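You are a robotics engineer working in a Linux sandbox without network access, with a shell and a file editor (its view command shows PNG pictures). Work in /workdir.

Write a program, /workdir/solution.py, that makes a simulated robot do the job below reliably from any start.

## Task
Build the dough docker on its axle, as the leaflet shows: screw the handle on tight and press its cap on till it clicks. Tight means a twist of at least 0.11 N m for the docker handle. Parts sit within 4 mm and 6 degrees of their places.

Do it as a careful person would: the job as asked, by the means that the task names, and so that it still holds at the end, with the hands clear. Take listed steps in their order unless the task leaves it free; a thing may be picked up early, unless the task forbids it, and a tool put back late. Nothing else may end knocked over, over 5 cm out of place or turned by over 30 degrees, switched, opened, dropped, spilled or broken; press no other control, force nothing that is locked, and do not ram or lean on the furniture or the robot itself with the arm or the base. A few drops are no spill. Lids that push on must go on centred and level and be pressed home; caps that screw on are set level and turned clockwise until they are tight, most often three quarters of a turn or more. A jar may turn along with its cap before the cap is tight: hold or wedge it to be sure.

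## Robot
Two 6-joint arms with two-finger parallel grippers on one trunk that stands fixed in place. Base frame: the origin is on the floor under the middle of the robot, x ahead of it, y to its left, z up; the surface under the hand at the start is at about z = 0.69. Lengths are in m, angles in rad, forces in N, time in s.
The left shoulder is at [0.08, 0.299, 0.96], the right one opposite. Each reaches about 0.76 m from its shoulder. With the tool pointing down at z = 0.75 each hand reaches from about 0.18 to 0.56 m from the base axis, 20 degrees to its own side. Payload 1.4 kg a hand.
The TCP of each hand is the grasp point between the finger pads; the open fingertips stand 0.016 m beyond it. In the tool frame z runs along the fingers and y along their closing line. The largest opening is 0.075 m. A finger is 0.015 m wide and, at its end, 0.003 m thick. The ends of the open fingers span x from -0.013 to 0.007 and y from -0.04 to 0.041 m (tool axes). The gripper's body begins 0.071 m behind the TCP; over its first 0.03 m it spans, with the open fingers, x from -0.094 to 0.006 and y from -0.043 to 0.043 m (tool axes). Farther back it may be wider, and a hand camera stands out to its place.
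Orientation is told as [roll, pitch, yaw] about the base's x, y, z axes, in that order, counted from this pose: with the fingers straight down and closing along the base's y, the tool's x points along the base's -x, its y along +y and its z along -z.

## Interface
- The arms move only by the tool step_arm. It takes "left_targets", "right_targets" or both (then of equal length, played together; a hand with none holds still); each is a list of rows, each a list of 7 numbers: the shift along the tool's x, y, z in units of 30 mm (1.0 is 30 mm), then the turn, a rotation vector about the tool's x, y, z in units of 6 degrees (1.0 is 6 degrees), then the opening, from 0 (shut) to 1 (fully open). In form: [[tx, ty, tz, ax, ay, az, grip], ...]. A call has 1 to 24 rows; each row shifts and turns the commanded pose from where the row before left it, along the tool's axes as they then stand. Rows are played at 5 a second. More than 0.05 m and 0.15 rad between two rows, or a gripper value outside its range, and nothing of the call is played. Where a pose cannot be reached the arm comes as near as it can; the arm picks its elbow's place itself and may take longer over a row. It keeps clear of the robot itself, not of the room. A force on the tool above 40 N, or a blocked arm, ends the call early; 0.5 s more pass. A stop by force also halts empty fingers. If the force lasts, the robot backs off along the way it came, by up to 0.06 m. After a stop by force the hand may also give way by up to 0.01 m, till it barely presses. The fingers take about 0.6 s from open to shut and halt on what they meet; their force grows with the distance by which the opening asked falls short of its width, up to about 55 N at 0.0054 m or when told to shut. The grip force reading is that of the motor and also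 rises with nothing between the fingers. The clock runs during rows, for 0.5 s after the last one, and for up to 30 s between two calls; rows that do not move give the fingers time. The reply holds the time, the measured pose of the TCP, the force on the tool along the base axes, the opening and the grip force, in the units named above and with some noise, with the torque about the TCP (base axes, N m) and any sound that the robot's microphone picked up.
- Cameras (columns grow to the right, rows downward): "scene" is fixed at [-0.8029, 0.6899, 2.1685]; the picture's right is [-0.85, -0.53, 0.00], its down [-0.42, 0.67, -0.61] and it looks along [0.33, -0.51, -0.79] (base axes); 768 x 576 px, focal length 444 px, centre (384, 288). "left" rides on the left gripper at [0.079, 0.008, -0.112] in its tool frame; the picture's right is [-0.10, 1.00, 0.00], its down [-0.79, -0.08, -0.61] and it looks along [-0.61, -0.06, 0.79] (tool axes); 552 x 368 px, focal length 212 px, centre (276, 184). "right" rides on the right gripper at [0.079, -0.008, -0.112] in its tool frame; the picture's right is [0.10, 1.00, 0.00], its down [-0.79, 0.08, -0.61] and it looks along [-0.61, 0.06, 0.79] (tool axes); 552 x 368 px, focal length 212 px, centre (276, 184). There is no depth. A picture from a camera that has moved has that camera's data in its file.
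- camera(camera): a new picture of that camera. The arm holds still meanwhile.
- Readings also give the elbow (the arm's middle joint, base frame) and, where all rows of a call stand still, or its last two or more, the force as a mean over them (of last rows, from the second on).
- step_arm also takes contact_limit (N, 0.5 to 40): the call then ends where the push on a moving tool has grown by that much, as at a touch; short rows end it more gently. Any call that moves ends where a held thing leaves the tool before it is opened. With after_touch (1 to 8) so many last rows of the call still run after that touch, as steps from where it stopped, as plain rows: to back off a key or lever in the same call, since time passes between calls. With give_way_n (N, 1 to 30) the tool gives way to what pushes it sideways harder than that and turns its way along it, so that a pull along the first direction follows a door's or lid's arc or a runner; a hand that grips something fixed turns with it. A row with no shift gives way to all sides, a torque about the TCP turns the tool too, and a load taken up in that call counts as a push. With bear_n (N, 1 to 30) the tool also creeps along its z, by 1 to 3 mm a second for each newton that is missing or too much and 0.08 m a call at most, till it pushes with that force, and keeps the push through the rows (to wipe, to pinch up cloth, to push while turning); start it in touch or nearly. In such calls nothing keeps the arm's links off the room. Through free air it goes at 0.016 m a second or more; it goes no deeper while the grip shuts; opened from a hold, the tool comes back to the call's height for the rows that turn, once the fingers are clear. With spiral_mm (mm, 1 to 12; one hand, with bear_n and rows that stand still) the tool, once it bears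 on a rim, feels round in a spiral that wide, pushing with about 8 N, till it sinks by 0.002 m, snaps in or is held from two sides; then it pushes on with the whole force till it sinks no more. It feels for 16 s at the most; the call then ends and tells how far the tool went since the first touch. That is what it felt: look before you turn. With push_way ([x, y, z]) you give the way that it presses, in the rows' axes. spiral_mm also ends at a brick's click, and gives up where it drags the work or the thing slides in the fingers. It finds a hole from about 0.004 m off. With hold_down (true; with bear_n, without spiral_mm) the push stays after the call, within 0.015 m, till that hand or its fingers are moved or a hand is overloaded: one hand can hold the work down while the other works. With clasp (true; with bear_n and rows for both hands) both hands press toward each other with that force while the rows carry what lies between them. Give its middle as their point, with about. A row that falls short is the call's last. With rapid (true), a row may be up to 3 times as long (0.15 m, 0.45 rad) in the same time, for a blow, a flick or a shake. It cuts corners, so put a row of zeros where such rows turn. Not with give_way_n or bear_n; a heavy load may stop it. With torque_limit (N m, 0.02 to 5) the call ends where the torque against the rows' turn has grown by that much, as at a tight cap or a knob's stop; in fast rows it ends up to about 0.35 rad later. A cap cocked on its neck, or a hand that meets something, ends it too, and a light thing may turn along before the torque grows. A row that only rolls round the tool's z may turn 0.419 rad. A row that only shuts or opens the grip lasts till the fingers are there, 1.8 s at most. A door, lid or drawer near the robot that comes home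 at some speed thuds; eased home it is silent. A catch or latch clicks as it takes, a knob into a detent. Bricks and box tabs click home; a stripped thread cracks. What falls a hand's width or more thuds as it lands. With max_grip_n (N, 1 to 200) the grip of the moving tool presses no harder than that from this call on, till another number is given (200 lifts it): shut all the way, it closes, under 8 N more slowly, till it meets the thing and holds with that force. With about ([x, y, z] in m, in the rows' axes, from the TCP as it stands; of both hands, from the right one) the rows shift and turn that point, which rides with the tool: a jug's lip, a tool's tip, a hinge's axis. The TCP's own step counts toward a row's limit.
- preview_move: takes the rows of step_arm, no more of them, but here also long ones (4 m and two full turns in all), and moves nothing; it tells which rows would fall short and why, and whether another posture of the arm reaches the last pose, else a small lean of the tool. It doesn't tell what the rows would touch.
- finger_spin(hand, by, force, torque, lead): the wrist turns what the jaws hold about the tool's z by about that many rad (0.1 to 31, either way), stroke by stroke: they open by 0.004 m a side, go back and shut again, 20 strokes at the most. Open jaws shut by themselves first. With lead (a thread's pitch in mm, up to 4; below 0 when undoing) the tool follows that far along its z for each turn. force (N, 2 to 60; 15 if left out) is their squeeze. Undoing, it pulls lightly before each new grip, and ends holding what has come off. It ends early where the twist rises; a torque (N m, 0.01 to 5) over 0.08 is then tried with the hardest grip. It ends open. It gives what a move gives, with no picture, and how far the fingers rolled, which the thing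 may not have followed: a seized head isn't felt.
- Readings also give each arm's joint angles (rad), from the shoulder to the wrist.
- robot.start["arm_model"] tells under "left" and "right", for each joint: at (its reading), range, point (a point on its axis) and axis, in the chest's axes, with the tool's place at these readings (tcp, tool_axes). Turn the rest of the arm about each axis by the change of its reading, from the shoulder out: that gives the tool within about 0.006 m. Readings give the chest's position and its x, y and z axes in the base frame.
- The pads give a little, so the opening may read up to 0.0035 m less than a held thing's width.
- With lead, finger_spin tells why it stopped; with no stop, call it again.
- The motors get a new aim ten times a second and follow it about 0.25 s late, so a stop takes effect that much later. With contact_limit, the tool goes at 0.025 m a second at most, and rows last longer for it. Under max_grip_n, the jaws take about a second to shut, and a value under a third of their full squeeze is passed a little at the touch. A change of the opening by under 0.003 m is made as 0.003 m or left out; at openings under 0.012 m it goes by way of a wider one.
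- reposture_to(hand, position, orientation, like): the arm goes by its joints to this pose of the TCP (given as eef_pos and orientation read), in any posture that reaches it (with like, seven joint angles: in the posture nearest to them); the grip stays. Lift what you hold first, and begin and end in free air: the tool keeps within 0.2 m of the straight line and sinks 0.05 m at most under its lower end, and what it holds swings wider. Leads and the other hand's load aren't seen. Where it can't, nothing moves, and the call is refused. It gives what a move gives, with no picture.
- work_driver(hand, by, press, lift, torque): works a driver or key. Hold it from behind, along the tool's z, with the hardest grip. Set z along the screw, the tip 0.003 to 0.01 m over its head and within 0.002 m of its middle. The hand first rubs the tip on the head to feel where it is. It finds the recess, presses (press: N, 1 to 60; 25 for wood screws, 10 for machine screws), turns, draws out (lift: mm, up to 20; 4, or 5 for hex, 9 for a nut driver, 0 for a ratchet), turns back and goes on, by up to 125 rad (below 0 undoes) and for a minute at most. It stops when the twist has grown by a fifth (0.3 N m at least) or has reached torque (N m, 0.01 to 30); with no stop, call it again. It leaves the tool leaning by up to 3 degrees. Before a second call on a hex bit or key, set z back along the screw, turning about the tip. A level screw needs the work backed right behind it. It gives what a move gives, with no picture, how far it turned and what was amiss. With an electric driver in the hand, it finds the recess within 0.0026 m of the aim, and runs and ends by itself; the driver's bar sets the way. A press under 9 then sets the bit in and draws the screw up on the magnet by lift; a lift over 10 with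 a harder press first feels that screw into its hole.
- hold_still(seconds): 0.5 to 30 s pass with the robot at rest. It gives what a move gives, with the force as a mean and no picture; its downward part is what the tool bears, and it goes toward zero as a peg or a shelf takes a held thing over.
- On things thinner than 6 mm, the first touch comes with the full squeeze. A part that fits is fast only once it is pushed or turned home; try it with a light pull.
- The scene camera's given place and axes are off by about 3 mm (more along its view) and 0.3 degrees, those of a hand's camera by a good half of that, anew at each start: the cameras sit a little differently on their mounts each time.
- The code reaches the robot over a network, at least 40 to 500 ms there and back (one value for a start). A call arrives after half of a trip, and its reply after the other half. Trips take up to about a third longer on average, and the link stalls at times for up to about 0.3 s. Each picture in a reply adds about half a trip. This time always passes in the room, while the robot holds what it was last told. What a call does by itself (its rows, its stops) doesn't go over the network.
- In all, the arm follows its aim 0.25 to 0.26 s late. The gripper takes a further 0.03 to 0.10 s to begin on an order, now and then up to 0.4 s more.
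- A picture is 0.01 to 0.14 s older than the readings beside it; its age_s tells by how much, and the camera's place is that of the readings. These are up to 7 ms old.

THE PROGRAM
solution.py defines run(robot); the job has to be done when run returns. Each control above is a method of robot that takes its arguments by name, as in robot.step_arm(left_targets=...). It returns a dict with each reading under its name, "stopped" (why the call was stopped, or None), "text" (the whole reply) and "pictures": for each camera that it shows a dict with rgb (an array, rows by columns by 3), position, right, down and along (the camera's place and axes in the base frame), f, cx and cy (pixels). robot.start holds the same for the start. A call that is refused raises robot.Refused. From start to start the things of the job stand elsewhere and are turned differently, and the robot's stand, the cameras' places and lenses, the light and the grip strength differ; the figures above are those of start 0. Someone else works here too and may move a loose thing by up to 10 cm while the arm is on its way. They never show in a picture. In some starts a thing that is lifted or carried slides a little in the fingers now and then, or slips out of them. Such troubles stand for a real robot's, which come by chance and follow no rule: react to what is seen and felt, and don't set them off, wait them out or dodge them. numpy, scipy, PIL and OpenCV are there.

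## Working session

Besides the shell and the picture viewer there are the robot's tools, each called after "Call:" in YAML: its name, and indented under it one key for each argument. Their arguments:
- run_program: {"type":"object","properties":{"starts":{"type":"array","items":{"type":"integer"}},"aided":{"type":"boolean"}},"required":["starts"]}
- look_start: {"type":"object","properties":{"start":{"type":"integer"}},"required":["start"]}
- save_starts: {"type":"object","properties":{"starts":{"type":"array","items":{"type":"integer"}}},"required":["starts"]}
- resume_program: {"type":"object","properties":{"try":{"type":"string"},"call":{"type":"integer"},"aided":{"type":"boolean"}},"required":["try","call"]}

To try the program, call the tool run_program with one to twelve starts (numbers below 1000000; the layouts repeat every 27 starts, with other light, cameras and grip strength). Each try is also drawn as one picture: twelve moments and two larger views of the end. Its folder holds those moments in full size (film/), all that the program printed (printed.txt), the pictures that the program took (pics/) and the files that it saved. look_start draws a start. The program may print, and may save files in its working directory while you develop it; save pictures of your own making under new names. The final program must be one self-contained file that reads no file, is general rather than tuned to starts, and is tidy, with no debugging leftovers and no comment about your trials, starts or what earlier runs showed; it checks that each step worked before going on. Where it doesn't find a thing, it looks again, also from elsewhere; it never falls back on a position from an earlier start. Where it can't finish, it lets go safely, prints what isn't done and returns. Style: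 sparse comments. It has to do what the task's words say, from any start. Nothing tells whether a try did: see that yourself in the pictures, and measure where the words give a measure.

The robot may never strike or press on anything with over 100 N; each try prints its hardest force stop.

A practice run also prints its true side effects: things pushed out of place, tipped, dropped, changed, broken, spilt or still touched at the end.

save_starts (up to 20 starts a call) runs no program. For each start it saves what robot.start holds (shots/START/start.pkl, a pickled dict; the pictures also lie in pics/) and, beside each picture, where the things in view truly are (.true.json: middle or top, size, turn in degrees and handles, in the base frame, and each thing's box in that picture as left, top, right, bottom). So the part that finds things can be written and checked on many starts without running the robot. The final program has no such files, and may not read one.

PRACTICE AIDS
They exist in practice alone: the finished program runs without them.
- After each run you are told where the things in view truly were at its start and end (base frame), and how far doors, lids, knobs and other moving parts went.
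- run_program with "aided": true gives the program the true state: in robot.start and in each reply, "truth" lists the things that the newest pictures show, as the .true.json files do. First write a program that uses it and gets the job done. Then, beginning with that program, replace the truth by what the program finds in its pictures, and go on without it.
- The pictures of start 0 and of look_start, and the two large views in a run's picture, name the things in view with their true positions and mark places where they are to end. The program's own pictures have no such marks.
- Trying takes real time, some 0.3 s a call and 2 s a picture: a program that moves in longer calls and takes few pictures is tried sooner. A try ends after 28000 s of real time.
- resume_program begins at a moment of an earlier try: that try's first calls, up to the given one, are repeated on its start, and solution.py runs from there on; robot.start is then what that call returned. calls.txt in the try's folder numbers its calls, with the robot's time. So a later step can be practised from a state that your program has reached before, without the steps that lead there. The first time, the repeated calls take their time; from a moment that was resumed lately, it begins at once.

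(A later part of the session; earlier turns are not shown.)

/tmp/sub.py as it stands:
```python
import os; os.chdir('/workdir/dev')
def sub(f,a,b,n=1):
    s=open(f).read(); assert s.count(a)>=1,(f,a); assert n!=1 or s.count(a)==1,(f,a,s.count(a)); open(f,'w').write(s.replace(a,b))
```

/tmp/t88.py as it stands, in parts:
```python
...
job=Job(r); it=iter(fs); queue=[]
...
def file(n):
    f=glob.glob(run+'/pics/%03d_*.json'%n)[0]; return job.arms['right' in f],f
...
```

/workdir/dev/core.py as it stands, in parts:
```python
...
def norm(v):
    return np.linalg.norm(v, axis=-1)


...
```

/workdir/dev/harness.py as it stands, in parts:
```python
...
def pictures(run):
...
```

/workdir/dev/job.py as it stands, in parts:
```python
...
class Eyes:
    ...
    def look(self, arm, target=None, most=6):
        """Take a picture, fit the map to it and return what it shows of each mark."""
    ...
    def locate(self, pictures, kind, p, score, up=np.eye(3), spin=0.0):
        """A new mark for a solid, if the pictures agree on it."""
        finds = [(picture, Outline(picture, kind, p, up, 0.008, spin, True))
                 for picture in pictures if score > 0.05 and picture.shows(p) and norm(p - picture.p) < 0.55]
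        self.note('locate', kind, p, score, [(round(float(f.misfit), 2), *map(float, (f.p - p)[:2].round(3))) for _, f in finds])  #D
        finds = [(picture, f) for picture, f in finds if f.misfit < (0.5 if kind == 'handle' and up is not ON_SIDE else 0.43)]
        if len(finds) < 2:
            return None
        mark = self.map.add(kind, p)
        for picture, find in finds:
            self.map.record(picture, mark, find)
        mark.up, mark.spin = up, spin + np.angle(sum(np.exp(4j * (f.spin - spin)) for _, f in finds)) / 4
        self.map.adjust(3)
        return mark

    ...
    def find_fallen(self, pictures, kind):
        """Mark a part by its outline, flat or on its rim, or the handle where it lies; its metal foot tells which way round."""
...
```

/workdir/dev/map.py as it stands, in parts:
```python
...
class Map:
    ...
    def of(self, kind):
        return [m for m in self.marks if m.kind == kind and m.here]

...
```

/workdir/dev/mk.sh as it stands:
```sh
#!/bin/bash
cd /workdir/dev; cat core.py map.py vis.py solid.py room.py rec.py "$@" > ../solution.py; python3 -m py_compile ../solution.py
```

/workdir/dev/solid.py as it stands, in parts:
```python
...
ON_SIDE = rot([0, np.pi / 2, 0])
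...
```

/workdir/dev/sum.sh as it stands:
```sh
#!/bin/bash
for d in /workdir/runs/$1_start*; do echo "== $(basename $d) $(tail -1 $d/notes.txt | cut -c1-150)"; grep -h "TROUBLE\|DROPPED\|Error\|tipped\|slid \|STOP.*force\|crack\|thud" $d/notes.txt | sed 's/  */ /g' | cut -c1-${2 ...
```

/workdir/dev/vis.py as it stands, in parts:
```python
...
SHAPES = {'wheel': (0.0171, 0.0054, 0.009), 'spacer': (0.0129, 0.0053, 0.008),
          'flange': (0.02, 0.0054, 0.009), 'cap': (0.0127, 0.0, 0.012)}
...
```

```bash
cd /workdir/dev; cat map.py; cat solid.py
```

```text
class Picture:
    """A hand camera's picture with the pose that the arm's model gives for it."""

    FINGER = np.array([[.0045, 0, .017], [-.002, 0, .017], [.0045, .003, .017], [.005, .011, -.012], [.005, 0, -.012],
                       [-.016, 0, -.008], [-.016, .011, -.008], [.005, .028, -.034], [.005, 0, -.06],
                       [-.012, .038, -.06], [-.06, 0, -.06], [.005, .02, -.06]])

    def __init__(self, shot, arm, q):
        self.rgb = shot['rgb'].astype(np.float32)
        self.f, self.centre = shot['f'], np.array([shot['cx'], shot['cy']]) - 0.5
        self.arm, self.q, self.play = arm, q, arm.play.copy()
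        self.seen, self.settled = [], False
        self.place()
        self.free = self.unmasked(arm.width)

    @cached_property
    def edges(self):
        light = np.log(self.rgb + 8)
        return np.tanh((light - smooth(light, self.free, 2.5)) / 0.15) * self.free[..., None]

    @cached_property
    def slopes(self):
        fields = np.dstack([np.log(self.rgb + 8).mean(2), 2 * warmth(self.rgb)])
        return np.dstack(np.gradient(cv2.GaussianBlur(fields, (0, 0), 0.6), axis=(1, 0)))

    def forget(self):
        self.rgb = self.edges = self.slopes = self.free = None

    def place(self):
        self.tcp, self.tool, self.J, self.p, self.R, self.terms = self.arm.model(self.q, self.play)

    def unmasked(self, width):
        mask = np.zeros(self.rgb.shape[:2], np.uint8)
        for sign in (-1, 1):
            uv = self.pixels(self.tcp + ((self.FINGER + [0, width / 2, 0]) * [1, sign, 1]) @ self.tool.T)
            for part in (uv[:7], uv[3:]):
                cv2.fillConvexPoly(mask, cv2.convexHull(np.round(part).astype(np.int32)), 1)
        mask[255:, 105:460] = 1
        return cv2.dilate(mask, np.ones((7, 7), np.uint8)) == 0

    def hide(self, points):
        if ((points - self.p) @ self.R[:, 2]).min() > 0.01:
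            hull = cv2.convexHull(np.round(np.clip(self.pixels(points), -9999, 9999)).astype(np.int32))
            self.free = cv2.fillConvexPoly(self.free.astype(np.uint8), hull, 0) > 0

    def pixels(self, points):
        X = (np.asarray(points) - self.p) @ self.R
        return self.centre + self.f * X[..., :2] / np.maximum(X[..., 2:], 1e-3)

    def rays(self, uv):
        uv = (np.asarray(uv, float) - self.centre) / self.f
        return np.concatenate([uv, np.ones_like(uv[..., :1])], -1) @ self.R.T

    def hit(self, uv, z):
        d = self.rays(uv)
        return self.p + d * ((z - self.p[2]) / d[..., 2:])

    def shows(self, points):
        u, v = np.moveaxis(np.round(self.pixels(points)).astype(int), -1, 0)
        height, width = self.free.shape
        inside = (u >= 0) & (u < width) & (v >= 0) & (v < height)
        return inside & self.free[v % height, u % width]

    def colour_at(self, points):
        u, v = np.moveaxis(np.round(self.pixels(points)).astype(int), -1, 0)
        height, width = self.free.shape
        return self.rgb[v % height, u % width]

    def warmth_at(self, points):
        return warmth(self.colour_at(points))


class Mark:
    """A thing's place in the map."""

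    def __init__(self, kind, p, spread):
        self.kind, self.p = kind, np.array(p, float)
        self.prior, self.spread = self.p.copy(), np.array(spread, float)
        self.here, self.up, self.spin, self.hits, self.failures = True, np.eye(3), 0.0, 0, 0
        self.upturned, self.over = False, None

    @property
    def on_side(self):
        return self.up[2, 2] < 0.5


class Touch:
    """A point of the tool that bears on something of known height."""

    def __init__(self, arm, point, z):
        self.arm, self.q, self.play, self.point, self.z = arm, arm.q, arm.play.copy(), point, z

    def excess(self):
        """How much too high the arm's model has the point, and how that changes with its terms."""
        p, R, *_, terms = self.arm.model(self.q, self.play)
        return (p + R @ self.point)[2] - self.z, np.r_[UP, cross(R @ self.point, UP)] @ terms[:, :-6]


class Map:
    """Fits both arms' error terms and all marks to every picture and touch so far."""

    JITTER, PLUMB = 0.0012, 0.0007

    def __init__(self, arms):
        self.arms, self.marks, self.pictures, self.touches = arms, [], [], []
        self.cover = np.eye(2 * Arm.TERMS)

    def add(self, kind, p, spread=(0.05, 0.05, 2e-4)):
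        mark = Mark(kind, p, spread)
        mark.column = len(self.cover)
        self.marks.append(mark)
        self.cover = np.pad(self.cover, (0, 3))
        self.cover[-3:, -3:] = np.diag(mark.spread ** 2)
        return mark

    def of(self, kind):
        return [m for m in self.marks if m.kind == kind and m.here]

    def record(self, picture, mark, find):
        picture.seen.append((mark, find.uv, 0.6 if isinstance(find, Outline) else 0.1 + 0.55 * find.misfit))
        mark.hits += 1
        if mark.kind in PERIODS:
            mark.spin = find.spin

    def loosen(self, mark):
        """Let a mark find its place anew."""
        mark.prior, mark.hits = mark.p.copy(), 0
        for picture in self.pictures:
            picture.seen = [seen for seen in picture.seen if seen[0] is not mark]
        self.adjust()

    def keep(self, picture):
        self.pictures.append(picture)
        self.adjust(3 if len(self.pictures) < 15 else 1)

    def feel(self, touch):
        """Take a touch in, unless it is far off; returns the height that the model still has too much there."""
        if abs(touch.excess()[0]) > 0.008:
            return 0.0
        self.touches.append(touch)
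        self.adjust(2)
        return touch.excess()[0]

    def expect(self, picture, marks):
        """Pixels of the marks, their change with all unknowns, and the scatter from the joints' jitter."""
        P = np.array([m.p for m in marks])
        X = (P - picture.p) @ picture.R
        D = picture.f / X[:, 2, None, None] * (picture.R.T[:2] - X[:, :2, None] / X[:, 2, None, None] * picture.R[:, 2])
        by_twist = np.concatenate([-D, cross(D, (P - picture.tcp)[:, None])], 2).reshape(-1, 6)
        A = np.zeros((2 * len(marks), len(self.cover)))
        first = self.arms.index(picture.arm) * Arm.TERMS
        A[:, first:first + Arm.TERMS] = by_twist @ picture.terms
        for i, mark in enumerate(marks):
            A[2 * i:2 * i + 2, mark.column:mark.column + 3] = D[i]
        jitter = self.JITTER * by_twist @ picture.J
        return picture.pixels(P).ravel(), A, jitter @ jitter.T

    def adjust(self, rounds=1):
        for _ in range(rounds):
            spread = np.concatenate([np.ones(2 * Arm.TERMS)] + [m.spread for m in self.marks])
            H = np.diag(spread ** -2.0)
            g = -np.concatenate([a.theta for a in self.arms] + [m.p - m.prior for m in self.marks]) / spread ** 2
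            for picture in self.pictures:
                if not picture.seen:
                    continue
                picture.place()
                marks, uv, sigma = zip(*picture.seen)
                expected, A, jitter = self.expect(picture, marks)
                error, noise = np.ravel(uv) - expected, np.repeat(sigma, 2) ** 2
                rest = noise * np.linalg.solve(jitter + np.diag(noise), error)
                picture.error = error  #D
                if picture.settled:
                    noise = noise * np.repeat(1 + (rest ** 2 / noise).reshape(-1, 2).sum(1) / 8, 2)
                picture.settled = True
                weighted = np.linalg.solve(jitter + np.diag(noise), A).T
                H += weighted @ A
                g += weighted @ error
            for touch in self.touches:
                excess, row = touch.excess()
                terms = self.arms.index(touch.arm) * Arm.TERMS + np.arange(len(row))
                weighted = row / (0.0005 ** 2 + excess ** 2 / 16)
                H[np.ix_(terms, terms)] += np.outer(weighted, row)
                g[terms] -= weighted * excess
            for mark in self.marks:
                if mark.over:
                    plumb = np.eye(2, len(g), mark.column) - np.eye(2, len(g), mark.over.column)
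                    H += plumb.T @ plumb / self.PLUMB ** 2
                    g -= (mark.p - mark.over.p)[:2] @ plumb / self.PLUMB ** 2
            self.cover = np.linalg.inv(H)
            step = self.cover @ g
            for i, arm in enumerate(self.arms):
                arm.theta = arm.theta + step[i * Arm.TERMS:(i + 1) * Arm.TERMS]
            for mark in self.marks:
                mark.p += step[mark.column:mark.column + 3]
        for picture in self.pictures[-20:]:
            picture.place()

    def match(self, picture, finds):
        """Pairs of find and mark that agree with one another and with what is known."""
        marks = [m for m in self.marks if m.here and (m.p - picture.p) @ picture.R[:, 2] > 0.03]
        if not marks or not finds:
            return {}
        expected, A, jitter = self.expect(picture, marks)
        cover = A @ self.cover @ A.T + 4 * jitter + np.eye(len(A))
        uv = np.array([f.uv for f in finds])
        alike = np.array([[f.kind == m.kind for m in marks] for f in finds])
        index = np.arange(len(marks))

        def gaps(mean, cover, allowed):
            blocks = cover.reshape(len(marks), 2, len(marks), 2)[index, :, index]
            d = uv[:, None] - mean.reshape(-1, 2)
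            return np.where(allowed, np.einsum('fmi,mij,fmj->fm', d, np.linalg.inv(blocks), d), np.inf)

        def grow(i, j):
            mean, C, allowed, pairs, score = expected, cover, alike.copy(), {}, 0.0
            gap = gaps(mean, C, allowed)
            while gap[i, j] < 25:
                pairs[i], score = marks[j], score + 30 - gap[i, j]
                allowed[i], allowed[:, j] = False, False
                two = slice(2 * j, 2 * j + 2)
                gain = C[:, two] @ np.linalg.inv(C[two, two])
                mean, C = mean + gain @ (uv[i] - mean[two]), C - gain @ C[two] + 1e-6 * np.eye(len(C))
                gap = gaps(mean, C, allowed)
                i, j = np.unravel_index(gap.argmin(), gap.shape)
            return score, pairs

        first = gaps(expected, cover, alike)
        seeds = [np.unravel_index(k, first.shape) for k in np.argsort(first, axis=None)[:40]]
        return max((grow(i, j) for i, j in seeds), key=lambda result: result[0])[1]


def square(half, corner, heights):
    return np.array([np.sqrt(2) * (half - corner) * heading(a) + corner * heading(a + b) + z * UP
                     for a in np.pi / 4 + np.arange(4) * np.pi / 2 for b in np.linspace(-1, 1, 4) * np.pi / 4 for z in heights])


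# Convex pieces from the top down, each with the weight of its outline.
SOLIDS = {
    'handle': [(circle(0.0076, [0.035]), 1), (circle(0.0076, [0.035, 0.027]), 1), (square(0.0126, 0.0062, [0.027]), 1),
               (square(0.0126, 0.0062, [0.027, -0.029]), 1), (circle(0.012, [-0.029, -0.035]), 0.7)],
    'tip': [(np.vstack([circle(0.003, [0]), circle(0.004, [-0.002, -0.012])]), 3), (circle(0.0048, [-0.012, -0.04]), 1)],
    'block': [(circle(0.0048, [0.16, 0.0275]), 1), (circle(0.0125, [0.0275]), 1), (square(0.038, 0.0005, [0]), 0.5),
              (square(0.038, 0.0005, [0, -0.045]), 1)]}
SOLIDS['rod'], SOLIDS['mounted'] = SOLIDS['block'][:2], SOLIDS['handle']
SOLIDS.update({kind: [(circle(radius, [height / 2, -height / 2]), 1)] for kind, (radius, _, height) in SHAPES.items()})
ON_SIDE = rot([0, np.pi / 2, 0])


def contour(picture, kind, p, axes):
    """Pixels, normals and weights along the visible outlines of a solid's pieces."""
    samples, fronts = [], []
    for points, weight in SOLIDS[kind][::1 if (picture.p - p) @ axes[:, 2] > 0 else -1]:
        uv = picture.pixels(p + points @ axes.T)
        hull = uv[cv2.convexHull(uv.astype(np.float32), returnPoints=False)[:, 0]]
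        edges = np.vstack([hull[1:], hull[:1]]) - hull
        lengths = norm(edges) + 1e-9
        inward, ends = edges[:, ::-1] * [-1, 1] / lengths[:, None], np.cumsum(lengths)
        along = (np.arange(60) + 0.5) / 60 * ends[-1]
        k = np.searchsorted(ends, along)
        at = hull[k] + edges[k] * (1 - (ends[k] - along) / lengths[k])[:, None]
        shown = np.full(60, weight * ends[-1])
        for normals, offsets in fronts:
            shown *= np.clip(-(at @ normals.T - offsets).min(1) - 0.2, 0, 1)
        fronts.append((inward, (inward * hull).sum(1)))
        samples.append(np.column_stack([at, inward[k], shown]))
    samples = np.vstack(samples).astype(np.float32)
    return samples[samples[:, 4] > 0]


def edginess(picture, samples, shifts, faint=0.04):
    """For each shift, how well the picture's edges run along the contour: 0 to 1."""
    uv = (samples[:, :2] + shifts[:, None]).astype(np.float32)
    slopes = cv2.remap(picture.slopes, uv, None, cv2.INTER_CUBIC if len(shifts) == 1 else cv2.INTER_LINEAR)
    normal, other = samples[:, 2], samples[:, 3]
    a, b, c, d = np.moveaxis(slopes, -1, 0)
    across = np.square(a * normal + c * other) + np.square(b * normal + d * other)
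    sharp = np.sqrt(across) / (np.sqrt(3 * (a * a + b * b + c * c + d * d) - 2 * across) + faint)
    free = cv2.remap(picture.free.view(np.uint8), uv, None, cv2.INTER_NEAREST)
    return np.where(free, sharp, 0.02 / (0.02 + faint)) @ samples[:, 4] / samples[:, 4].sum()


class Outline:
    """A solid fitted to a picture's edges near p: level, or with a hinge sliding along its axis and tipping about p."""

    def __init__(self, picture, kind, p, up, reach, spin=0.0, turning=False, hinge=None):
        self.kind, still = kind, np.zeros((1, 2))
        span = int(reach * picture.f / norm(p - picture.p)) + 1
        shifts = np.mgrid[-span:span + 1, -span:span + 1].reshape(2, -1).T
        shifts = shifts[norm(shifts) <= span]

        def pose(v):
            axes = up if hinge is None else rot(0.04 * v[3] * hinge) @ up
            normal = UP if hinge is None else cross(axes[:, 2], hinge)
            ray = picture.rays(picture.pixels(p) + v[:2])
            return picture.p + ray * ((p - picture.p) @ normal) / (ray @ normal), axes, 0.1 * v[2]

        def score(v, shifts=still, faint=0.15):
            at, axes, turn = pose(v)
            self.samples = contour(picture, kind, at, rot([0, 0, turn]) @ axes)
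            return edginess(picture, self.samples, shifts, faint)

        tries = []
        turns = spin + np.arange(-4, 4) * np.pi / 16 if turning else [spin]
        for turn, tip in itertools.product(turns, [0] if hinge is None else range(-8, 9)):
            scores = score(np.r_[0, 0, turn / 0.1, tip], shifts, 0.04)
            tries.append((scores.max(), np.r_[shifts[scores.argmax()], turn / 0.1, tip]))
        free = np.eye(4)[[True, True, turning, hinge is not None]]
        ways = [a + b for a, b in itertools.combinations([0 * free[0], *free, *-free], 2) if (a + b).any()]
        results = []
        for _, v in sorted(tries, key=lambda t: -t[0])[:2]:
            best = score(v)[0]
            for step in (0.8, 0.3, 0.1):
                for _ in range(8):
                    better, moved = max(((score(v + step * way)[0], v + step * way) for way in ways), key=lambda t: t[0])
                    if better <= best:
                        break
                    best, v = better, moved
            results.append((best, v))
        v = max(results, key=lambda t: t[0])[1]
        self.p, self.up, self.spin = pose(v)
        self.misfit, self.uv = 1 - score(v, faint=0.04)[0], picture.pixels(self.p)


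def scan(pictures, kind, z, wood, taken=(), up=np.eye(3), plain=None):
    """Where a solid stands out best in all the pictures together, and by how much; wood and plain say where wood is and is not."""
    cell, tile = 0.003, 20
    places = np.stack(np.meshgrid(0.12 + cell * np.arange(200), -0.6 + cell * np.arange(440), [z]), -1)[:, :, 0]
    total, count, strange, marked = np.zeros((4, *places.shape[:2]), np.float32)
    for picture in pictures:
        shown = picture.shows(places) & (norm(places - picture.p) < 0.6)
        scores = np.zeros_like(total)
        for row, column in itertools.product(range(0, 440, tile), range(0, 200, tile)):
            box = np.s_[row:row + tile, column:column + tile]
            if shown[box].any():
                here = places[box][shown[box]]
                samples = contour(picture, kind, here.mean(0), up)[::3]
                scores[box][shown[box]] = edginess(picture, samples, picture.pixels(here) - picture.pixels(here.mean(0)))
        scores = cv2.dilate(scores, np.ones((3, 3), np.uint8))[..., None]
        total += shown * (scores - smooth(scores, shown, 6))[..., 0]
        count += shown
        strange += shown * (picture.shows(places[:, :, None] + wood) & (picture.warmth_at(places[:, :, None] + wood) < 0.3)).mean(2)
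        marked += shown if plain is None else shown * cv2.dilate(np.uint8(picture.warmth_at(places + plain) < 0.3), np.ones((3, 3)))
    total = cv2.GaussianBlur(total / (count + 2), (0, 0), 0.8) * np.sqrt(marked / np.maximum(count, 1))
    total[strange > 0.2 * count] = 0
    for p, radius in taken:
        total[norm(places[..., :2] - p[:2]) < radius] = 0
    return places.reshape(-1, 3)[total.argmax()], total.max()
```

```bash
cd /workdir/runs; grep -h -A1 "locate \(spacer\|cap\|flange\)" */notes.txt | grep -B1 "on side" | grep -v "^--" | sed 's/  */ /g' | cut -c1-220 | tail -50; echo; grep -h "locate \(spacer\|cap\|flange\)" */notes.txt | wc -l
```

```text
[194] locate spacer [ 0.405 -0.03 0.7144] 0.2547 [(0.08, 0.001, -0.0), (0.07, 0.001, -0.0)]
[194] on side spacer [ 0.4064 -0.0298 0.7144] 25.8074 TRUE ring d=[3.4 8.2 0.4] yaw 117.0 tilt 90
[250] locate flange [ 0.369 -0.105 0.7212] 0.0638 [(0.34, 0.021, -0.031), (0.37, 0.016, -0.017), (0.5, 0.002, -0.006)]
[250] on side flange [ 0.3846 -0.1233 0.7213] -34.4548 TRUE handle d=[-11.4 39.7 6.3] yaw -141.0 tilt 91
[258] locate flange [0.321 0.15 0.7212] 0.0684 [(0.22, -0.008, 0.005), (0.31, -0.006, -0.002)]
[258] on side flange [0.3136 0.1551 0.7212] 116.7714 TRUE flange d=[2.6 7.1 0.2] yaw -165.0 tilt 90
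[247] locate spacer [0.312 0.474 0.7144] 0.248 [(0.1, 0.002, 0.001), (0.09, 0.002, 0.0)]
[247] on side spacer [0.3134 0.4743 0.7144] 119.8181 TRUE ring d=[-7.6 5.3 0.4] yaw 29.0 tilt 90
[311] locate flange [0.27 0.423 0.7212] 0.1485 [(0.21, 0.002, 0.0), (0.27, 0.0, 0.001)]
[311] on side flange [0.2707 0.4233 0.7212] 148.3857 TRUE flange d=[-3.3 6.3 0.2] yaw -122.0 tilt 90
[239] locate spacer [ 0.387 -0.258 0.7144] 0.2516 [(0.1, 0.0, -0.0), (0.1, 0.001, -0.001)]
[239] on side spacer [ 0.3875 -0.2586 0.7144] 87.4217 TRUE ring d=[-8.5 -2.6 0.4] yaw 178.0 tilt 90
[316] locate flange [0.324 0.372 0.7212] 0.1522 [(0.27, -0.001, 0.001), (0.18, -0.0, -0.0)]
[316] on side flange [0.3233 0.3722 0.7213] 93.3332 TRUE flange d=[2.3 0.2 0.3] yaw -174.0 tilt 90
[781] locate spacer [0.54 0.096 0.7144] 0.0878 [(0.11, 0.004, 0.009), (0.11, 0.003, 0.009)]
[781] on side spacer [0.5433 0.1047 0.7144] 34.2199 TRUE ring d=[-0.7 1.7 0.4] yaw -55.0 tilt 90

38
```

```bash
cd /workdir/dev; PYTHONPATH=/tmp python3 - <<'E'
from sub import *
sub('job.py',"""        finds = [(picture, f) for picture, f in finds if f.misfit < (0.5 if kind == 'handle' and up is not ON_SIDE else 0.43)]
""","""        worst = 0.34 if kind in SHAPES else 0.5 if kind == 'handle' and up is not ON_SIDE else 0.43
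        finds = [(picture, f) for picture, f in finds if f.misfit < worst]
""")
E
cat > /tmp/e4.py <<'E'
e=job.eyes; P=np.array([0.344,-0.023,0.706])
for m in job.map.of('spacer'): m.here=False
for ids in ((236,238),(623,625),(710,712),(874,876)):
    pics=[]
    for n in ids:
        arm,f=file(n); arm.width=0.0; queue.append(f); print(n); e.look(arm,most=40); pics.append(job.map.pictures[-1])
        for m in job.map.of('spacer'): m.here=norm(m.p-P)>0.03
    e.find_fallen(pics,'spacer')
    for m in job.map.of('spacer'): m.here=norm(m.p-P)>0.03
E
time python3 /tmp/t88.py 049_start2029 2029 /tmp/e4.py 2>&1 | sed 's/  */ /g' | cut -c1-200 | grep -v "solid\|look"
```

```text
236
238
 locate spacer [ 0.342 -0.027 0.706] 0.2304 [(0.1, 0.001, -0.001), (0.1, 0.001, -0.002)]
 on flat spacer [ 0.3428 -0.0282 0.706 ] -32.6041 
623
 new spacer [ 0.3436 -0.0266 0.706 ] 0.4506
625
 new spacer [ 0.3419 -0.0244 0.706 ] 0.4748
 locate spacer [ 0.342 -0.024 0.706] 0.2515 [(0.08, 0.001, -0.002), (0.08, 0.0, -0.001)]
 on flat spacer [ 0.343 -0.0262 0.706 ] -28.0204 
710
 new spacer [ 0.3406 -0.0248 0.706 ] 0.5341
712
 new spacer [ 0.3417 -0.0252 0.706 ] 0.5862
 locate spacer [ 0.342 -0.024 0.706] 0.2558 [(0.08, -0.001, -0.0), (0.08, 0.0, -0.001)]
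 on flat spacer [ 0.3419 -0.0245 0.706 ] -43.3857 
874
 new spacer [ 0.3416 -0.0262 0.706 ] 0.5305
876
 new spacer [ 0.3427 -0.0262 0.706 ] 0.572
 locate spacer [ 0.342 -0.024 0.706] 0.2422 [(0.08, 0.0, -0.001), (0.09, 0.001, -0.001)]
 on flat spacer [ 0.3424 -0.0249 0.706 ] -37.4742 
real	0m31.362s
user	0m33.733s
sys	0m0.892s
```

```bash
cd /workdir/dev; ./mk.sh job.py x12.py
```

```text
(no output)
```

Call:
run_program:
  starts: [1,2,3,4]
  aided: true

```text
start 1: the program ran to its end; ended at 1613 s after 789 calls; force stops 0; side effects: none; picture: runs/051_start1/film.png
truly, at the start (base frame, m): end flange middle [0.354, 0.075, 0.706], turned -90.0 degrees; pin wheel middle [0.586, 0.107, 0.706], turned 91.0 degrees; spacer ring middle [0.569, -0.07, 0.706], turned -56.0 degrees; pin wheel middle [0.604, 0.249, 0.706], turned -56.0 degrees; spacer ring middle [0.559, -0.14, 0.706], turned -22.0 degrees; pin wheel middle [0.633, 0.392, 0.706], turned 146.0 degrees; spacer ring middle [0.574, -0.21, 0.706], turned 12.0 degrees; pin wheel middle [0.386, 0.266, 0.706], turned -9.0 degrees; spacer ring middle [0.435, -0.097, 0.706], turned -18.0 degrees; pin wheel middle [0.484, 0.265, 0.706], turned 63.0 degrees; spacer ring middle [0.479, -0.15, 0.706], turned 80.0 degrees; pin wheel middle [0.421, 0.38, 0.706], turned -168.0 degrees; spacer ring middle [0.494, -0.22, 0.706], turned 114.0 degrees; pin wheel middle [0.433, 0.144, 0.706], turned 132.0 degrees; end flange middle [0.354, -0.005, 0.706], turned 148.0 degrees; docker handle middle [0.534, -0.285, 0.737], turned -90.0 degrees
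truly, at the end (base frame, m): end flange middle [0.46, 0.04, 0.779], turned -81.0 degrees; spacer ring middle [0.46, 0.04, 0.814], turned -28.0 degrees; pin wheel middle [0.604, 0.249, 0.706], turned -54.0 degrees; spacer ring middle [0.559, -0.14, 0.706], turned -22.0 degrees; pin wheel middle [0.633, 0.392, 0.706], turned 146.0 degrees; spacer ring middle [0.574, -0.21, 0.706], turned 12.0 degrees; pin wheel middle [0.46, 0.04, 0.805], turned -28.0 degrees; pin wheel middle [0.46, 0.04, 0.822], turned 29.0 degrees; spacer ring middle [0.46, 0.04, 0.797], turned 116.0 degrees; pin wheel middle [0.421, 0.38, 0.706], turned -168.0 degrees; spacer ring middle [0.494, -0.22, 0.706], turned 114.0 degrees; pin wheel middle [0.46, 0.04, 0.788], turned 116.0 degrees; end flange middle [0.354, -0.005, 0.706], turned 148.0 degrees; docker handle middle [0.534, -0.285, 0.737], turned -90.0 degrees; handle cap middle [0.348, -0.056, 0.708], turned 60.0 degrees

start 2: the program ran to its end; ended at 1285 s after 593 calls; force stops 0; side effects: none; picture: runs/051_start2/film.png
truly, at the start (base frame, m): end flange middle [0.354, 0.075, 0.706], turned -90.0 degrees; pin wheel middle [0.399, 0.238, 0.706], turned -7.0 degrees; spacer ring middle [0.569, -0.07, 0.706], turned -56.0 degrees; pin wheel middle [0.572, 0.115, 0.706], turned -24.0 degrees; spacer ring middle [0.559, -0.14, 0.706], turned -22.0 degrees; pin wheel middle [0.376, 0.319, 0.706], turned -63.0 degrees; spacer ring middle [0.574, -0.21, 0.706], turned 12.0 degrees; pin wheel middle [0.552, 0.406, 0.706], turned -74.0 degrees; spacer ring middle [0.516, -0.061, 0.706], turned 167.0 degrees; pin wheel middle [0.484, 0.265, 0.706], turned 63.0 degrees; spacer ring middle [0.479, -0.15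, 0.706], turned 80.0 degrees; pin wheel middle [0.449, 0.423, 0.706], turned 23.0 degrees; spacer ring middle [0.494, -0.22, 0.706], turned 114.0 degrees; pin wheel middle [0.283, 0.163, 0.706], turned -143.0 degrees; end flange middle [0.354, -0.005, 0.706], turned 148.0 degrees; docker handle middle [0.534, -0.285, 0.737], turned -90.0 degrees
truly, at the end (base frame, m): end flange middle [0.46, 0.039, 0.779], turned -75.0 degrees; pin wheel middle [0.46, 0.04, 0.788], turned -30.0 degrees; pin wheel middle [0.46, 0.039, 0.805], turned -95.0 degrees; spacer ring middle [0.559, -0.14, 0.706], turned -22.0 degrees; spacer ring middle [0.574, -0.21, 0.706], turned 12.0 degrees; pin wheel middle [0.552, 0.406, 0.706], turned -74.0 degrees; pin wheel middle [0.484, 0.265, 0.706], turned 63.0 degrees; spacer ring middle [0.479, -0.15, 0.706], turned 80.0 degrees; spacer ring middle [0.495, -0.219, 0.706], turned 113.0 degrees; pin wheel middle [0.46, 0.039, 0.822], turned -175.0 degrees; end flange middle [0.354, -0.005, 0.706], turned 148.0 degrees; docker handle middle [0.534, -0.285, 0.737], turned -90.0 degrees; handle cap middle [0.344, -0.074, 0.708], turned -165.0 degrees

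start 3: the program ran to its end; ended at 1863 s after 743 calls; force stops 0; side effects: none; picture: runs/051_start3/film.png
truly, at the start (base frame, m): end flange middle [0.354, 0.175, 0.706], turned -90.0 degrees; pin wheel middle [0.594, 0.201, 0.706], turned 29.0 degrees; spacer ring middle [0.569, 0.03, 0.706], turned -56.0 degrees; pin wheel middle [0.621, 0.337, 0.706], turned -3.0 degrees; spacer ring middle [0.559, -0.04, 0.706], turned -22.0 degrees; pin wheel middle [0.473, 0.51, 0.706], turned -71.0 degrees; spacer ring middle [0.574, -0.11, 0.706], turned 12.0 degrees; pin wheel middle [0.501, 0.248, 0.706], turned 39.0 degrees; spacer ring middle [0.493, 0.062, 0.706], turned 125.0 degrees; pin wheel middle [0.484, 0.365, 0.706], turned 63.0 degrees; spacer ring middle [0.479, -0.05, 0.706], turned 80.0 degrees; pin wheel middle [0.348, 0.414, 0.706], turned 39.0 degrees; spacer ring middle [0.494, -0.12, 0.706], turned 114.0 degrees; pin wheel middle [0.383, 0.321, 0.706], turned -69.0 degrees; end flange middle [0.354, 0.095, 0.706], turned 148.0 degrees; docker handle middle [0.534, -0.185, 0.737], turned -90.0 degrees
truly, at the end (base frame, m): spacer ring middle [0.559, -0.04, 0.706], turned -22.0 degrees; pin wheel middle [0.473, 0.51, 0.706], turned -71.0 degrees; spacer ring middle [0.574, -0.11, 0.706], turned 12.0 degrees; pin wheel middle [0.325, 0.128, 0.709], turned -4.0 degrees; spacer ring middle [0.452, 0.362, 0.706], turned 50.0 degrees; pin wheel middle [0.348, 0.414, 0.706], turned 39.0 degrees; spacer ring middle [0.495, -0.121, 0.706], turned 117.0 degrees; pin wheel middle [0.393, 0.327, 0.706], turned -74.0 degrees; end flange middle [0.354, 0.095, 0.706], turned 148.0 degrees; docker handle middle [0.534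, -0.185, 0.737], turned -90.0 degrees; handle cap middle [0.506, 0.516, 0.711], turned -57.0 degrees; floured tray middle [0.552, -0.524, 0.707], turned -92.0 degrees

start 4: the program ran to its end; ended at 3693 s after 1225 calls; force stops 0; side effects: none; picture: runs/051_start4/film.png
truly, at the start (base frame, m): end flange middle [0.354, 0.025, 0.706], turned -90.0 degrees; pin wheel middle [0.376, 0.34, 0.706], turned -77.0 degrees; spacer ring middle [0.569, -0.12, 0.706], turned -56.0 degrees; pin wheel middle [0.644, 0.349, 0.706], turned -43.0 degrees; spacer ring middle [0.559, -0.19, 0.706], turned -22.0 degrees; pin wheel middle [0.368, 0.256, 0.706], turned -155.0 degrees; spacer ring middle [0.574, -0.26, 0.706], turned 12.0 degrees; pin wheel middle [0.293, 0.057, 0.706], turned 93.0 degrees; spacer ring middle [0.461, -0.132, 0.706], turned 150.0 degrees; pin wheel middle [0.484, 0.215, 0.706], turned 63.0 degrees; spacer ring middle [0.479, -0.2, 0.706], turned 80.0 degrees; pin wheel middle [0.322, 0.154, 0.706], turned 64.0 degrees; spacer ring middle [0.494, -0.27, 0.706], turned 114.0 degrees; pin wheel middle [0.574, 0.068, 0.706], turned 17.0 degrees; end flange middle [0.354, -0.055, 0.706], turned 148.0 degrees; docker handle middle [0.534, -0.335, 0.737], turned -90.0 degrees
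truly, at the end (base frame, m): end flange middle [0.459, -0.01, 0.779], turned -81.0 degrees; pin wheel middle [0.376, 0.34, 0.706], turned -77.0 degrees; spacer ring middle [0.46, -0.01, 0.814], turned -16.0 degrees; pin wheel middle [0.644, 0.349, 0.706], turned -43.0 degrees; spacer ring middle [0.56, -0.191, 0.706], turned -21.0 degrees; pin wheel middle [0.368, 0.256, 0.706], turned -155.0 degrees; spacer ring middle [0.574, -0.26, 0.706], turned 12.0 degrees; pin wheel middle [0.459, -0.01, 0.788], turned 116.0 degrees; spacer ring middle [0.46, -0.01, 0.797], turned 135.0 degrees; pin wheel middle [0.46, -0.01, 0.822], turned 56.0 degrees; spacer ring middle [0.479, -0.2, 0.706], turned 80.0 degrees; pin wheel middle [0.46, -0.01, 0.805], turned 27.0 degrees; spacer ring middle [0.494, -0.27, 0.706], turned 114.0 degrees; pin wheel middle [0.417, 0.331, 0.71], turned 38.0 degrees; end flange middle [0.354, -0.057, 0.706], turned 150.0 degrees; docker handle middle [0.534, -0.335, 0.737], turned -90.0 degrees
```

```bash
cd /workdir; dev/sum.sh 051 200 40
```

```text
== 051_start1 [789] END ['thread a spacer', 'thread a wheel', 'thread a spacer', 'thread a wheel', 'thread a spacer', 'thread a wheel', 'thread a spacer', 'thread a
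[72] TROUBLE INJECT flange lean wheel [0.5659 0.2506 0.7226] TRUE flange d=[-1.1 4.6 0.6] yaw -45.0 tilt 10 apart 0.037
[174] TROUBLE DONE flange
[203] TROUBLE INJECT wheel lean wheel [0.3528 0.2893 0.7213] TRUE wheel d=[-1.2 5.3 -0.7] yaw 136.0 tilt 13 apart 0.0384
[240] TROUBLE the fingers do not get down beside the wheel
[251] TROUBLE the wheel is not where it was
[305] TROUBLE DONE wheel
[323] TEXT step_arm heard: thud | stopped in row 1 (left hand): the held thing left the tool; the commanded pose is now the measured one
[323] TROUBLE the spacer slipped out of the fingers
[340] TROUBLE the spacer slipped out of the fingers
[363] TROUBLE INJECT spacer lean spacer [ 0.4858 -0.2176 0.7223] TRUE ring d=[-8.2 2.4 4.3] yaw 114.0 tilt 0 apart 0.0177
[427] TROUBLE DONE spacer
[469] TROUBLE INJECT wheel lean spacer [0.4978 0.1874 0.7209] TRUE wheel d=[ 2.8 6.4 -2.1] yaw 75.0 tilt 15 apart 0.0278
[512] slid TRUE wheel d=[-13.6 -5.8 0.5] yaw -7.0 tilt 0
[545] TROUBLE DONE wheel
[548] TROUBLE the spacer is not where it was
[590] TROUBLE INJECT spacer lean spacer [ 0.5501 -0.1392 0.7216] TRUE ring d=[-8.9 0.8 3.6] yaw -22.0 tilt 0 apart 0.0176
[604] slid TRUE ring d=[-25.7 -10.8 4.4] yaw -71.0 tilt 18
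[661] TROUBLE DONE spacer
[687] TROUBLE INJECT wheel touch wheel [0.4346 0.2711 0.7237] TRUE wheel d=[-1.4 4.1 5.7] yaw 76.0 tilt 0 apart 0.0489
[689] TROUBLE the wheel is not where it was
[725] TROUBLE DONE wheel
[752] TROUBLE INJECT cap touch flange [0.3459 0.0254 0.7248] TRUE cap d=[4.9 0.4 4.8] yaw 66.0 tilt 0 apart 0.0327
[754] TROUBLE the cap is not where it was
[778] TROUBLE FETCHED cap TRUE cap d=[3.6 0.9 0.5] yaw 66.0 tilt 0
== 051_start2 [593] END ['thread a spacer', 'thread a wheel', 'thread a spacer', 'thread a wheel', 'thread a spacer', 'thread a wheel', 'thread a spacer', 'thread a
[67] TROUBLE INJECT flange touch cap [ 0.3987 -0.0883 0.7228] TRUE flange d=[ 7.7 -1.3 4.8] yaw -76.0 tilt 0 apart 0.0306
[108] TROUBLE DONE flange
[119] TROUBLE the wheel is not where it was
[147] TROUBLE INJECT wheel touch wheel [0.4569 0.1567 0.7213] TRUE wheel d=[4.9 1.7 1.3] yaw 3.0 tilt 5 apart 0.0463
[186] TROUBLE DONE wheel
[208] TROUBLE INJECT spacer touch flange [0.3456 0.0285 0.722 ] TRUE ring d=[ 4.6 -1.5 4. ] yaw 115.0 tilt 0 apart 0.0341
[236] TROUBLE DONE spacer
[266] TROUBLE INJECT wheel touch wheel [0.334 0.325 0.7213] TRUE wheel d=[5. 2. 3.3] yaw -21.0 tilt 0 apart 0.0463
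[327] TROUBLE DONE wheel
[353] TROUBLE INJECT spacer touch spacer [ 0.5411 -0.1553 0.7203] TRUE ring d=[3.1 1.7 2.3] yaw -43.0 tilt 0 apart 0.0274
[403] TROUBLE DONE spacer
[438] TROUBLE INJECT wheel touch spacer [ 0.4605 -0.2309 0.7215] TRUE wheel d=[1.5 2.1 3.5] yaw 154.0 tilt 0 apart 0.0377
[505] TROUBLE DONE wheel
[527] TROUBLE INJECT cap touch wheel [0.3464 0.3117 0.7232] TRUE cap d=[6.4 3.7 0.2] yaw -104.0 tilt 14 apart 0.036
[530] TROUBLE the cap is not where it was
[532] TROUBLE the cap is not where it was
[535] TROUBLE the cap is not where it was
[548] TROUBLE the cap is not where it was
[581] TROUBLE FETCHED cap TRUE wheel d=[-29. -9. 56.] yaw -56.0 tilt 0
== 051_start3 [743] END ['thread a spacer', 'thread a wheel', 'thread a spacer', 'thread a wheel', 'thread a spacer', 'thread a wheel', 'thread a spacer', 'thread a
[59] TROUBLE INJECT flange touch wheel [0.4441 0.3696 0.7211] TRUE flange d=[ 2.1 1.6 -0.9] yaw -73.0 tilt 9 apart 0.0434
[70] TROUBLE the flange is not where it was
[82] TROUBLE the flange is not where it was
[179] TROUBLE DONE flange
[209] TROUBLE INJECT wheel lean wheel [0.356 0.3026 0.7219] TRUE wheel d=[ 5. 2.6 -0.1] yaw 78.0 tilt 12 apart 0.0386
[238] TROUBLE the fingers do not get down beside the wheel
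[253] TROUBLE the wheel is not where it was
[289] TROUBLE DONE wheel
[314] TROUBLE INJECT spacer lean spacer [ 0.4795 -0.1281 0.7211] TRUE ring d=[ 4.5 -3.1 -1.9] yaw 50.0 tilt 25 apart 0.0207
[370] TROUBLE DONE spacer
[407] TROUBLE INJECT wheel touch wheel [0.3507 0.3056 0.7224] TRUE wheel d=[8.7 8.6 4.4] yaw 76.0 tilt 0 apart 0.0448
[444] TROUBLE DONE wheel
[448] TROUBLE the spacer is not where it was
[471] TROUBLE INJECT spacer lean wheel [0.4633 0.366 0.7208] TRUE ring d=[ 8.3 7. -1.2] yaw 125.0 tilt 20 apart 0.0285
[495] TROUBLE DONE spacer
[525] TROUBLE INJECT wheel touch flange [0.3314 0.1331 0.7217] TRUE wheel d=[6.4 5.1 0.7] yaw -4.0 tilt 8 apart 0.0444
[565] TROUBLE DONE wheel
[588] TROUBLE INJECT cap lean wheel [0.5085 0.5241 0.725 ] TRUE cap d=[2.5 8.1 2. ] yaw -57.0 tilt 16 apart 0.0303
[592] TROUBLE the cap is not where it was
[595] TROUBLE the cap is not where it was
[610] TROUBLE the cap is not where it was
[632] TROUBLE the cap is not where it was
[648] TROUBLE the cap is not where it was
[668] TROUBLE the cap is not where it was
[692] slid TRUE ring d=[ -2.6 -36.1 8. ] yaw 12.0 tilt 0
[709] slid TRUE ring d=[-15.4 40.6 8. ] yaw -22.0 tilt 0
[725] TROUBLE the cap is not where it was
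[741] TROUBLE the cap is not where it was
== 051_start4 [1225] END ['thread a spacer', 'thread a wheel', 'thread a spacer', 'thread a wheel', 'thread a spacer', 'thread a wheel', 'thread a spacer', 'thread 
[63] TROUBLE INJECT flange touch flange [ 0.3242 -0.0272 0.7217] TRUE flange d=[-0.8 -2.2 3.7] yaw -93.0 tilt 0 apart 0.0422
[104] TROUBLE DONE flange
[134] TROUBLE INJECT wheel lean wheel [0.4154 0.3319 0.7219] TRUE wheel d=[-0.6 0.9 -0.1] yaw 36.0 tilt 11 apart 0.0399
[215] TROUBLE DONE wheel
[237] TROUBLE INJECT spacer touch flange [ 0.3416 -0.0249 0.722 ] TRUE ring d=[-0.4 -1.9 4. ] yaw 126.0 tilt 0 apart 0.034
[280] TROUBLE DONE spacer
[309] TROUBLE INJECT wheel touch wheel [0.5228 0.1851 0.7205] TRUE wheel d=[-1.2 -1.9 2.5] yaw 64.0 tilt 0 apart 0.0476
[380] TROUBLE DONE wheel
[406] TROUBLE INJECT spacer lean spacer [ 0.5414 -0.206 0.7221] TRUE ring d=[ 1.4 -1. 0.1] yaw -38.0 tilt 20 apart 0.0204
[460] TROUBLE DONE spacer
[488] TROUBLE INJECT wheel lean flange [ 0.342 -0.0185 0.7217] TRUE wheel d=[ 3. 3.5 -1.3] yaw 9.0 tilt 16 apart 0.0356
[554] TROUBLE the wheel is not where it was
[592] tipped 0.6205 [ 0.5333 -0.4368 0.7027] TRUE handle d=[ -0.7 -101.8 -34.3] yaw -90.0 tilt 0
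[635] TROUBLE DONE wheel
[655] TROUBLE INJECT cap touch wheel [0.4108 0.3624 0.7233] TRUE cap d=[-0.2 3.4 -2.7] yaw 90.0 tilt 35 apart 0.0371
[658] TROUBLE the cap is not where it was
[676] slid TRUE ring d=[-35.6 -18.7 8.1] yaw 12.0 tilt 0
[704] slid TRUE ring d=[-17.1 -40.3 8.2] yaw 80.0 tilt 0
[720] slid TRUE ring d=[-38.2 25.8 8.2] yaw 12.0 tilt 0
[746] slid TRUE ring d=[-12.5 -28.7 8.1] yaw -21.0 tilt 0
[774] slid TRUE ring d=[-12. -33. 8.2] yaw -21.0 tilt 0
[774] TROUBLE the cap could not be brought to the axle
[802] slid TRUE ring d=[ -9.9 -30.2 8.1] yaw -21.0 tilt 0
[822] TROUBLE the cap is not where it was
[851] slid TRUE ring d=[-30.8 28.7 8.1] yaw 114.0 tilt 0
[862] TROUBLE the cap is not where it was
[889] slid TRUE ring d=[-21. -35.7 8.1] yaw 80.0 tilt 0
[905] slid TRUE ring d=[-32.7 -28.2 8.2] yaw -21.0 tilt 0
[933] slid TRUE ring d=[39. -7. 8.2] yaw 114.0 tilt 0
[960] slid TRUE ring d=[-15.9 -37. 8.2] yaw 80.0 tilt 0
[976] slid TRUE ring d=[-33.8 -25.1 8.2] yaw -21.0 tilt 0
[976] TROUBLE the cap could not be brought to the axle
[1004] slid TRUE ring d=[ 41. -10.4 8.1] yaw 114.0 tilt 0
[1032] slid TRUE ring d=[-12.6 -38.9 8.1] yaw 80.0 tilt 0
[1049] slid TRUE ring d=[-40.2 22.4 8.2] yaw -21.0 tilt 0
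[1051] TROUBLE the cap is not where it was
[1076] slid TRUE ring d=[-25.9 -31.1 8.2] yaw 12.0 tilt 0
[1103] slid TRUE ring d=[-20.7 -33.5 8. ] yaw 80.0 tilt 0
[1113] TROUBLE the cap is not where it was
[1140] slid TRUE ring d=[-16.3 -37.2 8.3] yaw 80.0 tilt 0
```

```bash
cd /workdir/runs/051_start4; awk '/^\[655\]/,/^\[722\]/' notes.txt | grep -v "solid\|look \|middle" | sed 's/  */ /g' | cut -c1-220 | head -70
```

```text
[655] TROUBLE INJECT cap touch wheel [0.4108 0.3624 0.7233] TRUE cap d=[-0.2 3.4 -2.7] yaw 90.0 tilt 35 apart 0.0371
[655] plan cap [ 0.3815 -0.121 0.7079] 0.022 ('left', -0.9183, 0.59)
[658] target 0.9385 (False, array([10.5922, -1.9919]))
[658] TROUBLE the cap is not where it was
[658] search cap [ 0.3814 -0.121 0.702 ]
[663] locate cap [ 0.555 -0.255 0.7142] 0.0564 [(0.19, 0.012, 0.0)]
[663] search cap [ 0.3814 -0.121 0.702 ]
[665] locate cap [ 0.555 -0.252 0.7142] 0.0815 [(0.19, 0.011, -0.003), (0.32, 0.011, -0.003)]
[665] on side cap [ 0.5664 -0.2554 0.7142] 31.7189 TRUE ring d=[-7.6 4.6 8.2] yaw 12.0 tilt 0
[665] plan cap [ 0.5664 -0.2554 0.7142] -1.0 ()
[665] slide plan [ 0.5664 -0.2554 0.7142] 0.0183 ('right', array([ 0.1979, 0.0174, -0.9801]), array([-0.034, -0.021, -0. ]))
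[671] hooked [-1.3904 1.5904 -1.6949] [-0.2 -0.4 -0.1] TRUE ring d=[-1.6 2.4 8.1] yaw 12.0 tilt 0
[673] drawn [-4.7365 -2.5717 -1.3215] [ 3.5 0.3 -0.1]
[676] slid TRUE ring d=[-35.6 -18.7 8.1] yaw 12.0 tilt 0
[676] search cap [ 0.5384 -0.2787 0.702 ]
[678] locate cap [ 0.528 -0.414 0.7142] 0.0355 []
[678] search cap [ 0.5384 -0.2787 0.702 ]
[680] locate cap [ 0.63 -0.09 0.708] 0.037 []
[680] search cap [ 0.5914 -0.3562 0.702 ]
[682] locate cap [ 0.651 -0.258 0.7142] 0.0442 []
[682] search cap [ 0.5914 -0.3562 0.702 ]
[684] locate cap [ 0.561 -0.57 0.7142] 0.0 []
[684] search cap [ 0.5916 -0.1462 0.702 ]
[686] locate cap [ 0.561 -0.57 0.7142] 0.0 []
[686] search cap [ 0.5916 -0.1462 0.702 ]
[688] locate cap [ 0.561 -0.57 0.7142] 0.0 []
[688] search cap [ 0.3614 -0.356 0.702 ]
[691] locate cap [ 0.462 -0.21 0.7142] 0.07 [(0.19, 0.012, 0.007)]
[691] search cap [ 0.3614 -0.356 0.702 ]
[693] locate cap [ 0.462 -0.207 0.7142] 0.0867 [(0.19, 0.012, 0.004), (0.16, 0.013, 0.006)]
[693] on side cap [ 0.4746 -0.201 0.7142] 69.7145 TRUE ring d=[-4.4 -1. 8.2] yaw 80.0 tilt 0
[693] plan cap [ 0.4746 -0.201 0.7142] -1.0 ()
[693] slide plan [ 0.4746 -0.201 0.7142] 0.0183 ('right', array([ 0.2922, 0.3222, -0.9004]), array([-0.0139, -0.0375, -0. ]))
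[699] hooked [ 2.1243 -0.491 1.6033] [0.9 0.5 0.3] TRUE ring d=[-3.3 -2.8 8.2] yaw 80.0 tilt 0
[701] drawn [-2.2853 -6.016 -1.015 ] [ 0.2 0.9 -1.2]
[704] slid TRUE ring d=[-17.1 -40.3 8.2] yaw 80.0 tilt 0
[704] search cap [ 0.4619 -0.2403 0.702 ]
[706] locate cap [ 0.369 -0.069 0.7142] 0.063 [(0.43, -0.004, 0.004)]
[706] search cap [ 0.4619 -0.2403 0.702 ]
[708] locate cap [ 0.366 -0.072 0.7142] 0.0556 [(0.43, -0.001, 0.007)]
[708] search cap [ 0.3616 -0.146 0.702 ]
[710] locate cap [ 0.555 -0.261 0.7142] 0.0714 [(0.13, 0.014, 0.002), (0.2, 0.011, 0.005)]
[710] on side cap [ 0.5677 -0.2565 0.7142] 146.7972 TRUE ring d=[-6.3 3.5 8.2] yaw 12.0 tilt 0
[710] plan cap [ 0.5677 -0.2565 0.7142] -1.0 ()
[710] slide plan [ 0.5677 -0.2565 0.7142] 0.0183 ('right', array([ 0.425 , -0.0926, -0.9004]), array([-0.0335, 0.0219, 0. ]))
[715] hooked [1.6635 1.5022 2.3753] [ 0.1 -0.4 1.5] TRUE ring d=[-4.7 3.9 8.2] yaw 12.0 tilt 0
[717] drawn [-5.1595 1.7882 -1.3992] [ 2.8 0. -1. ]
[720] slid TRUE ring d=[-38.2 25.8 8.2] yaw 12.0 tilt 0
[720] search cap [ 0.5358 -0.2342 0.702 ]
```

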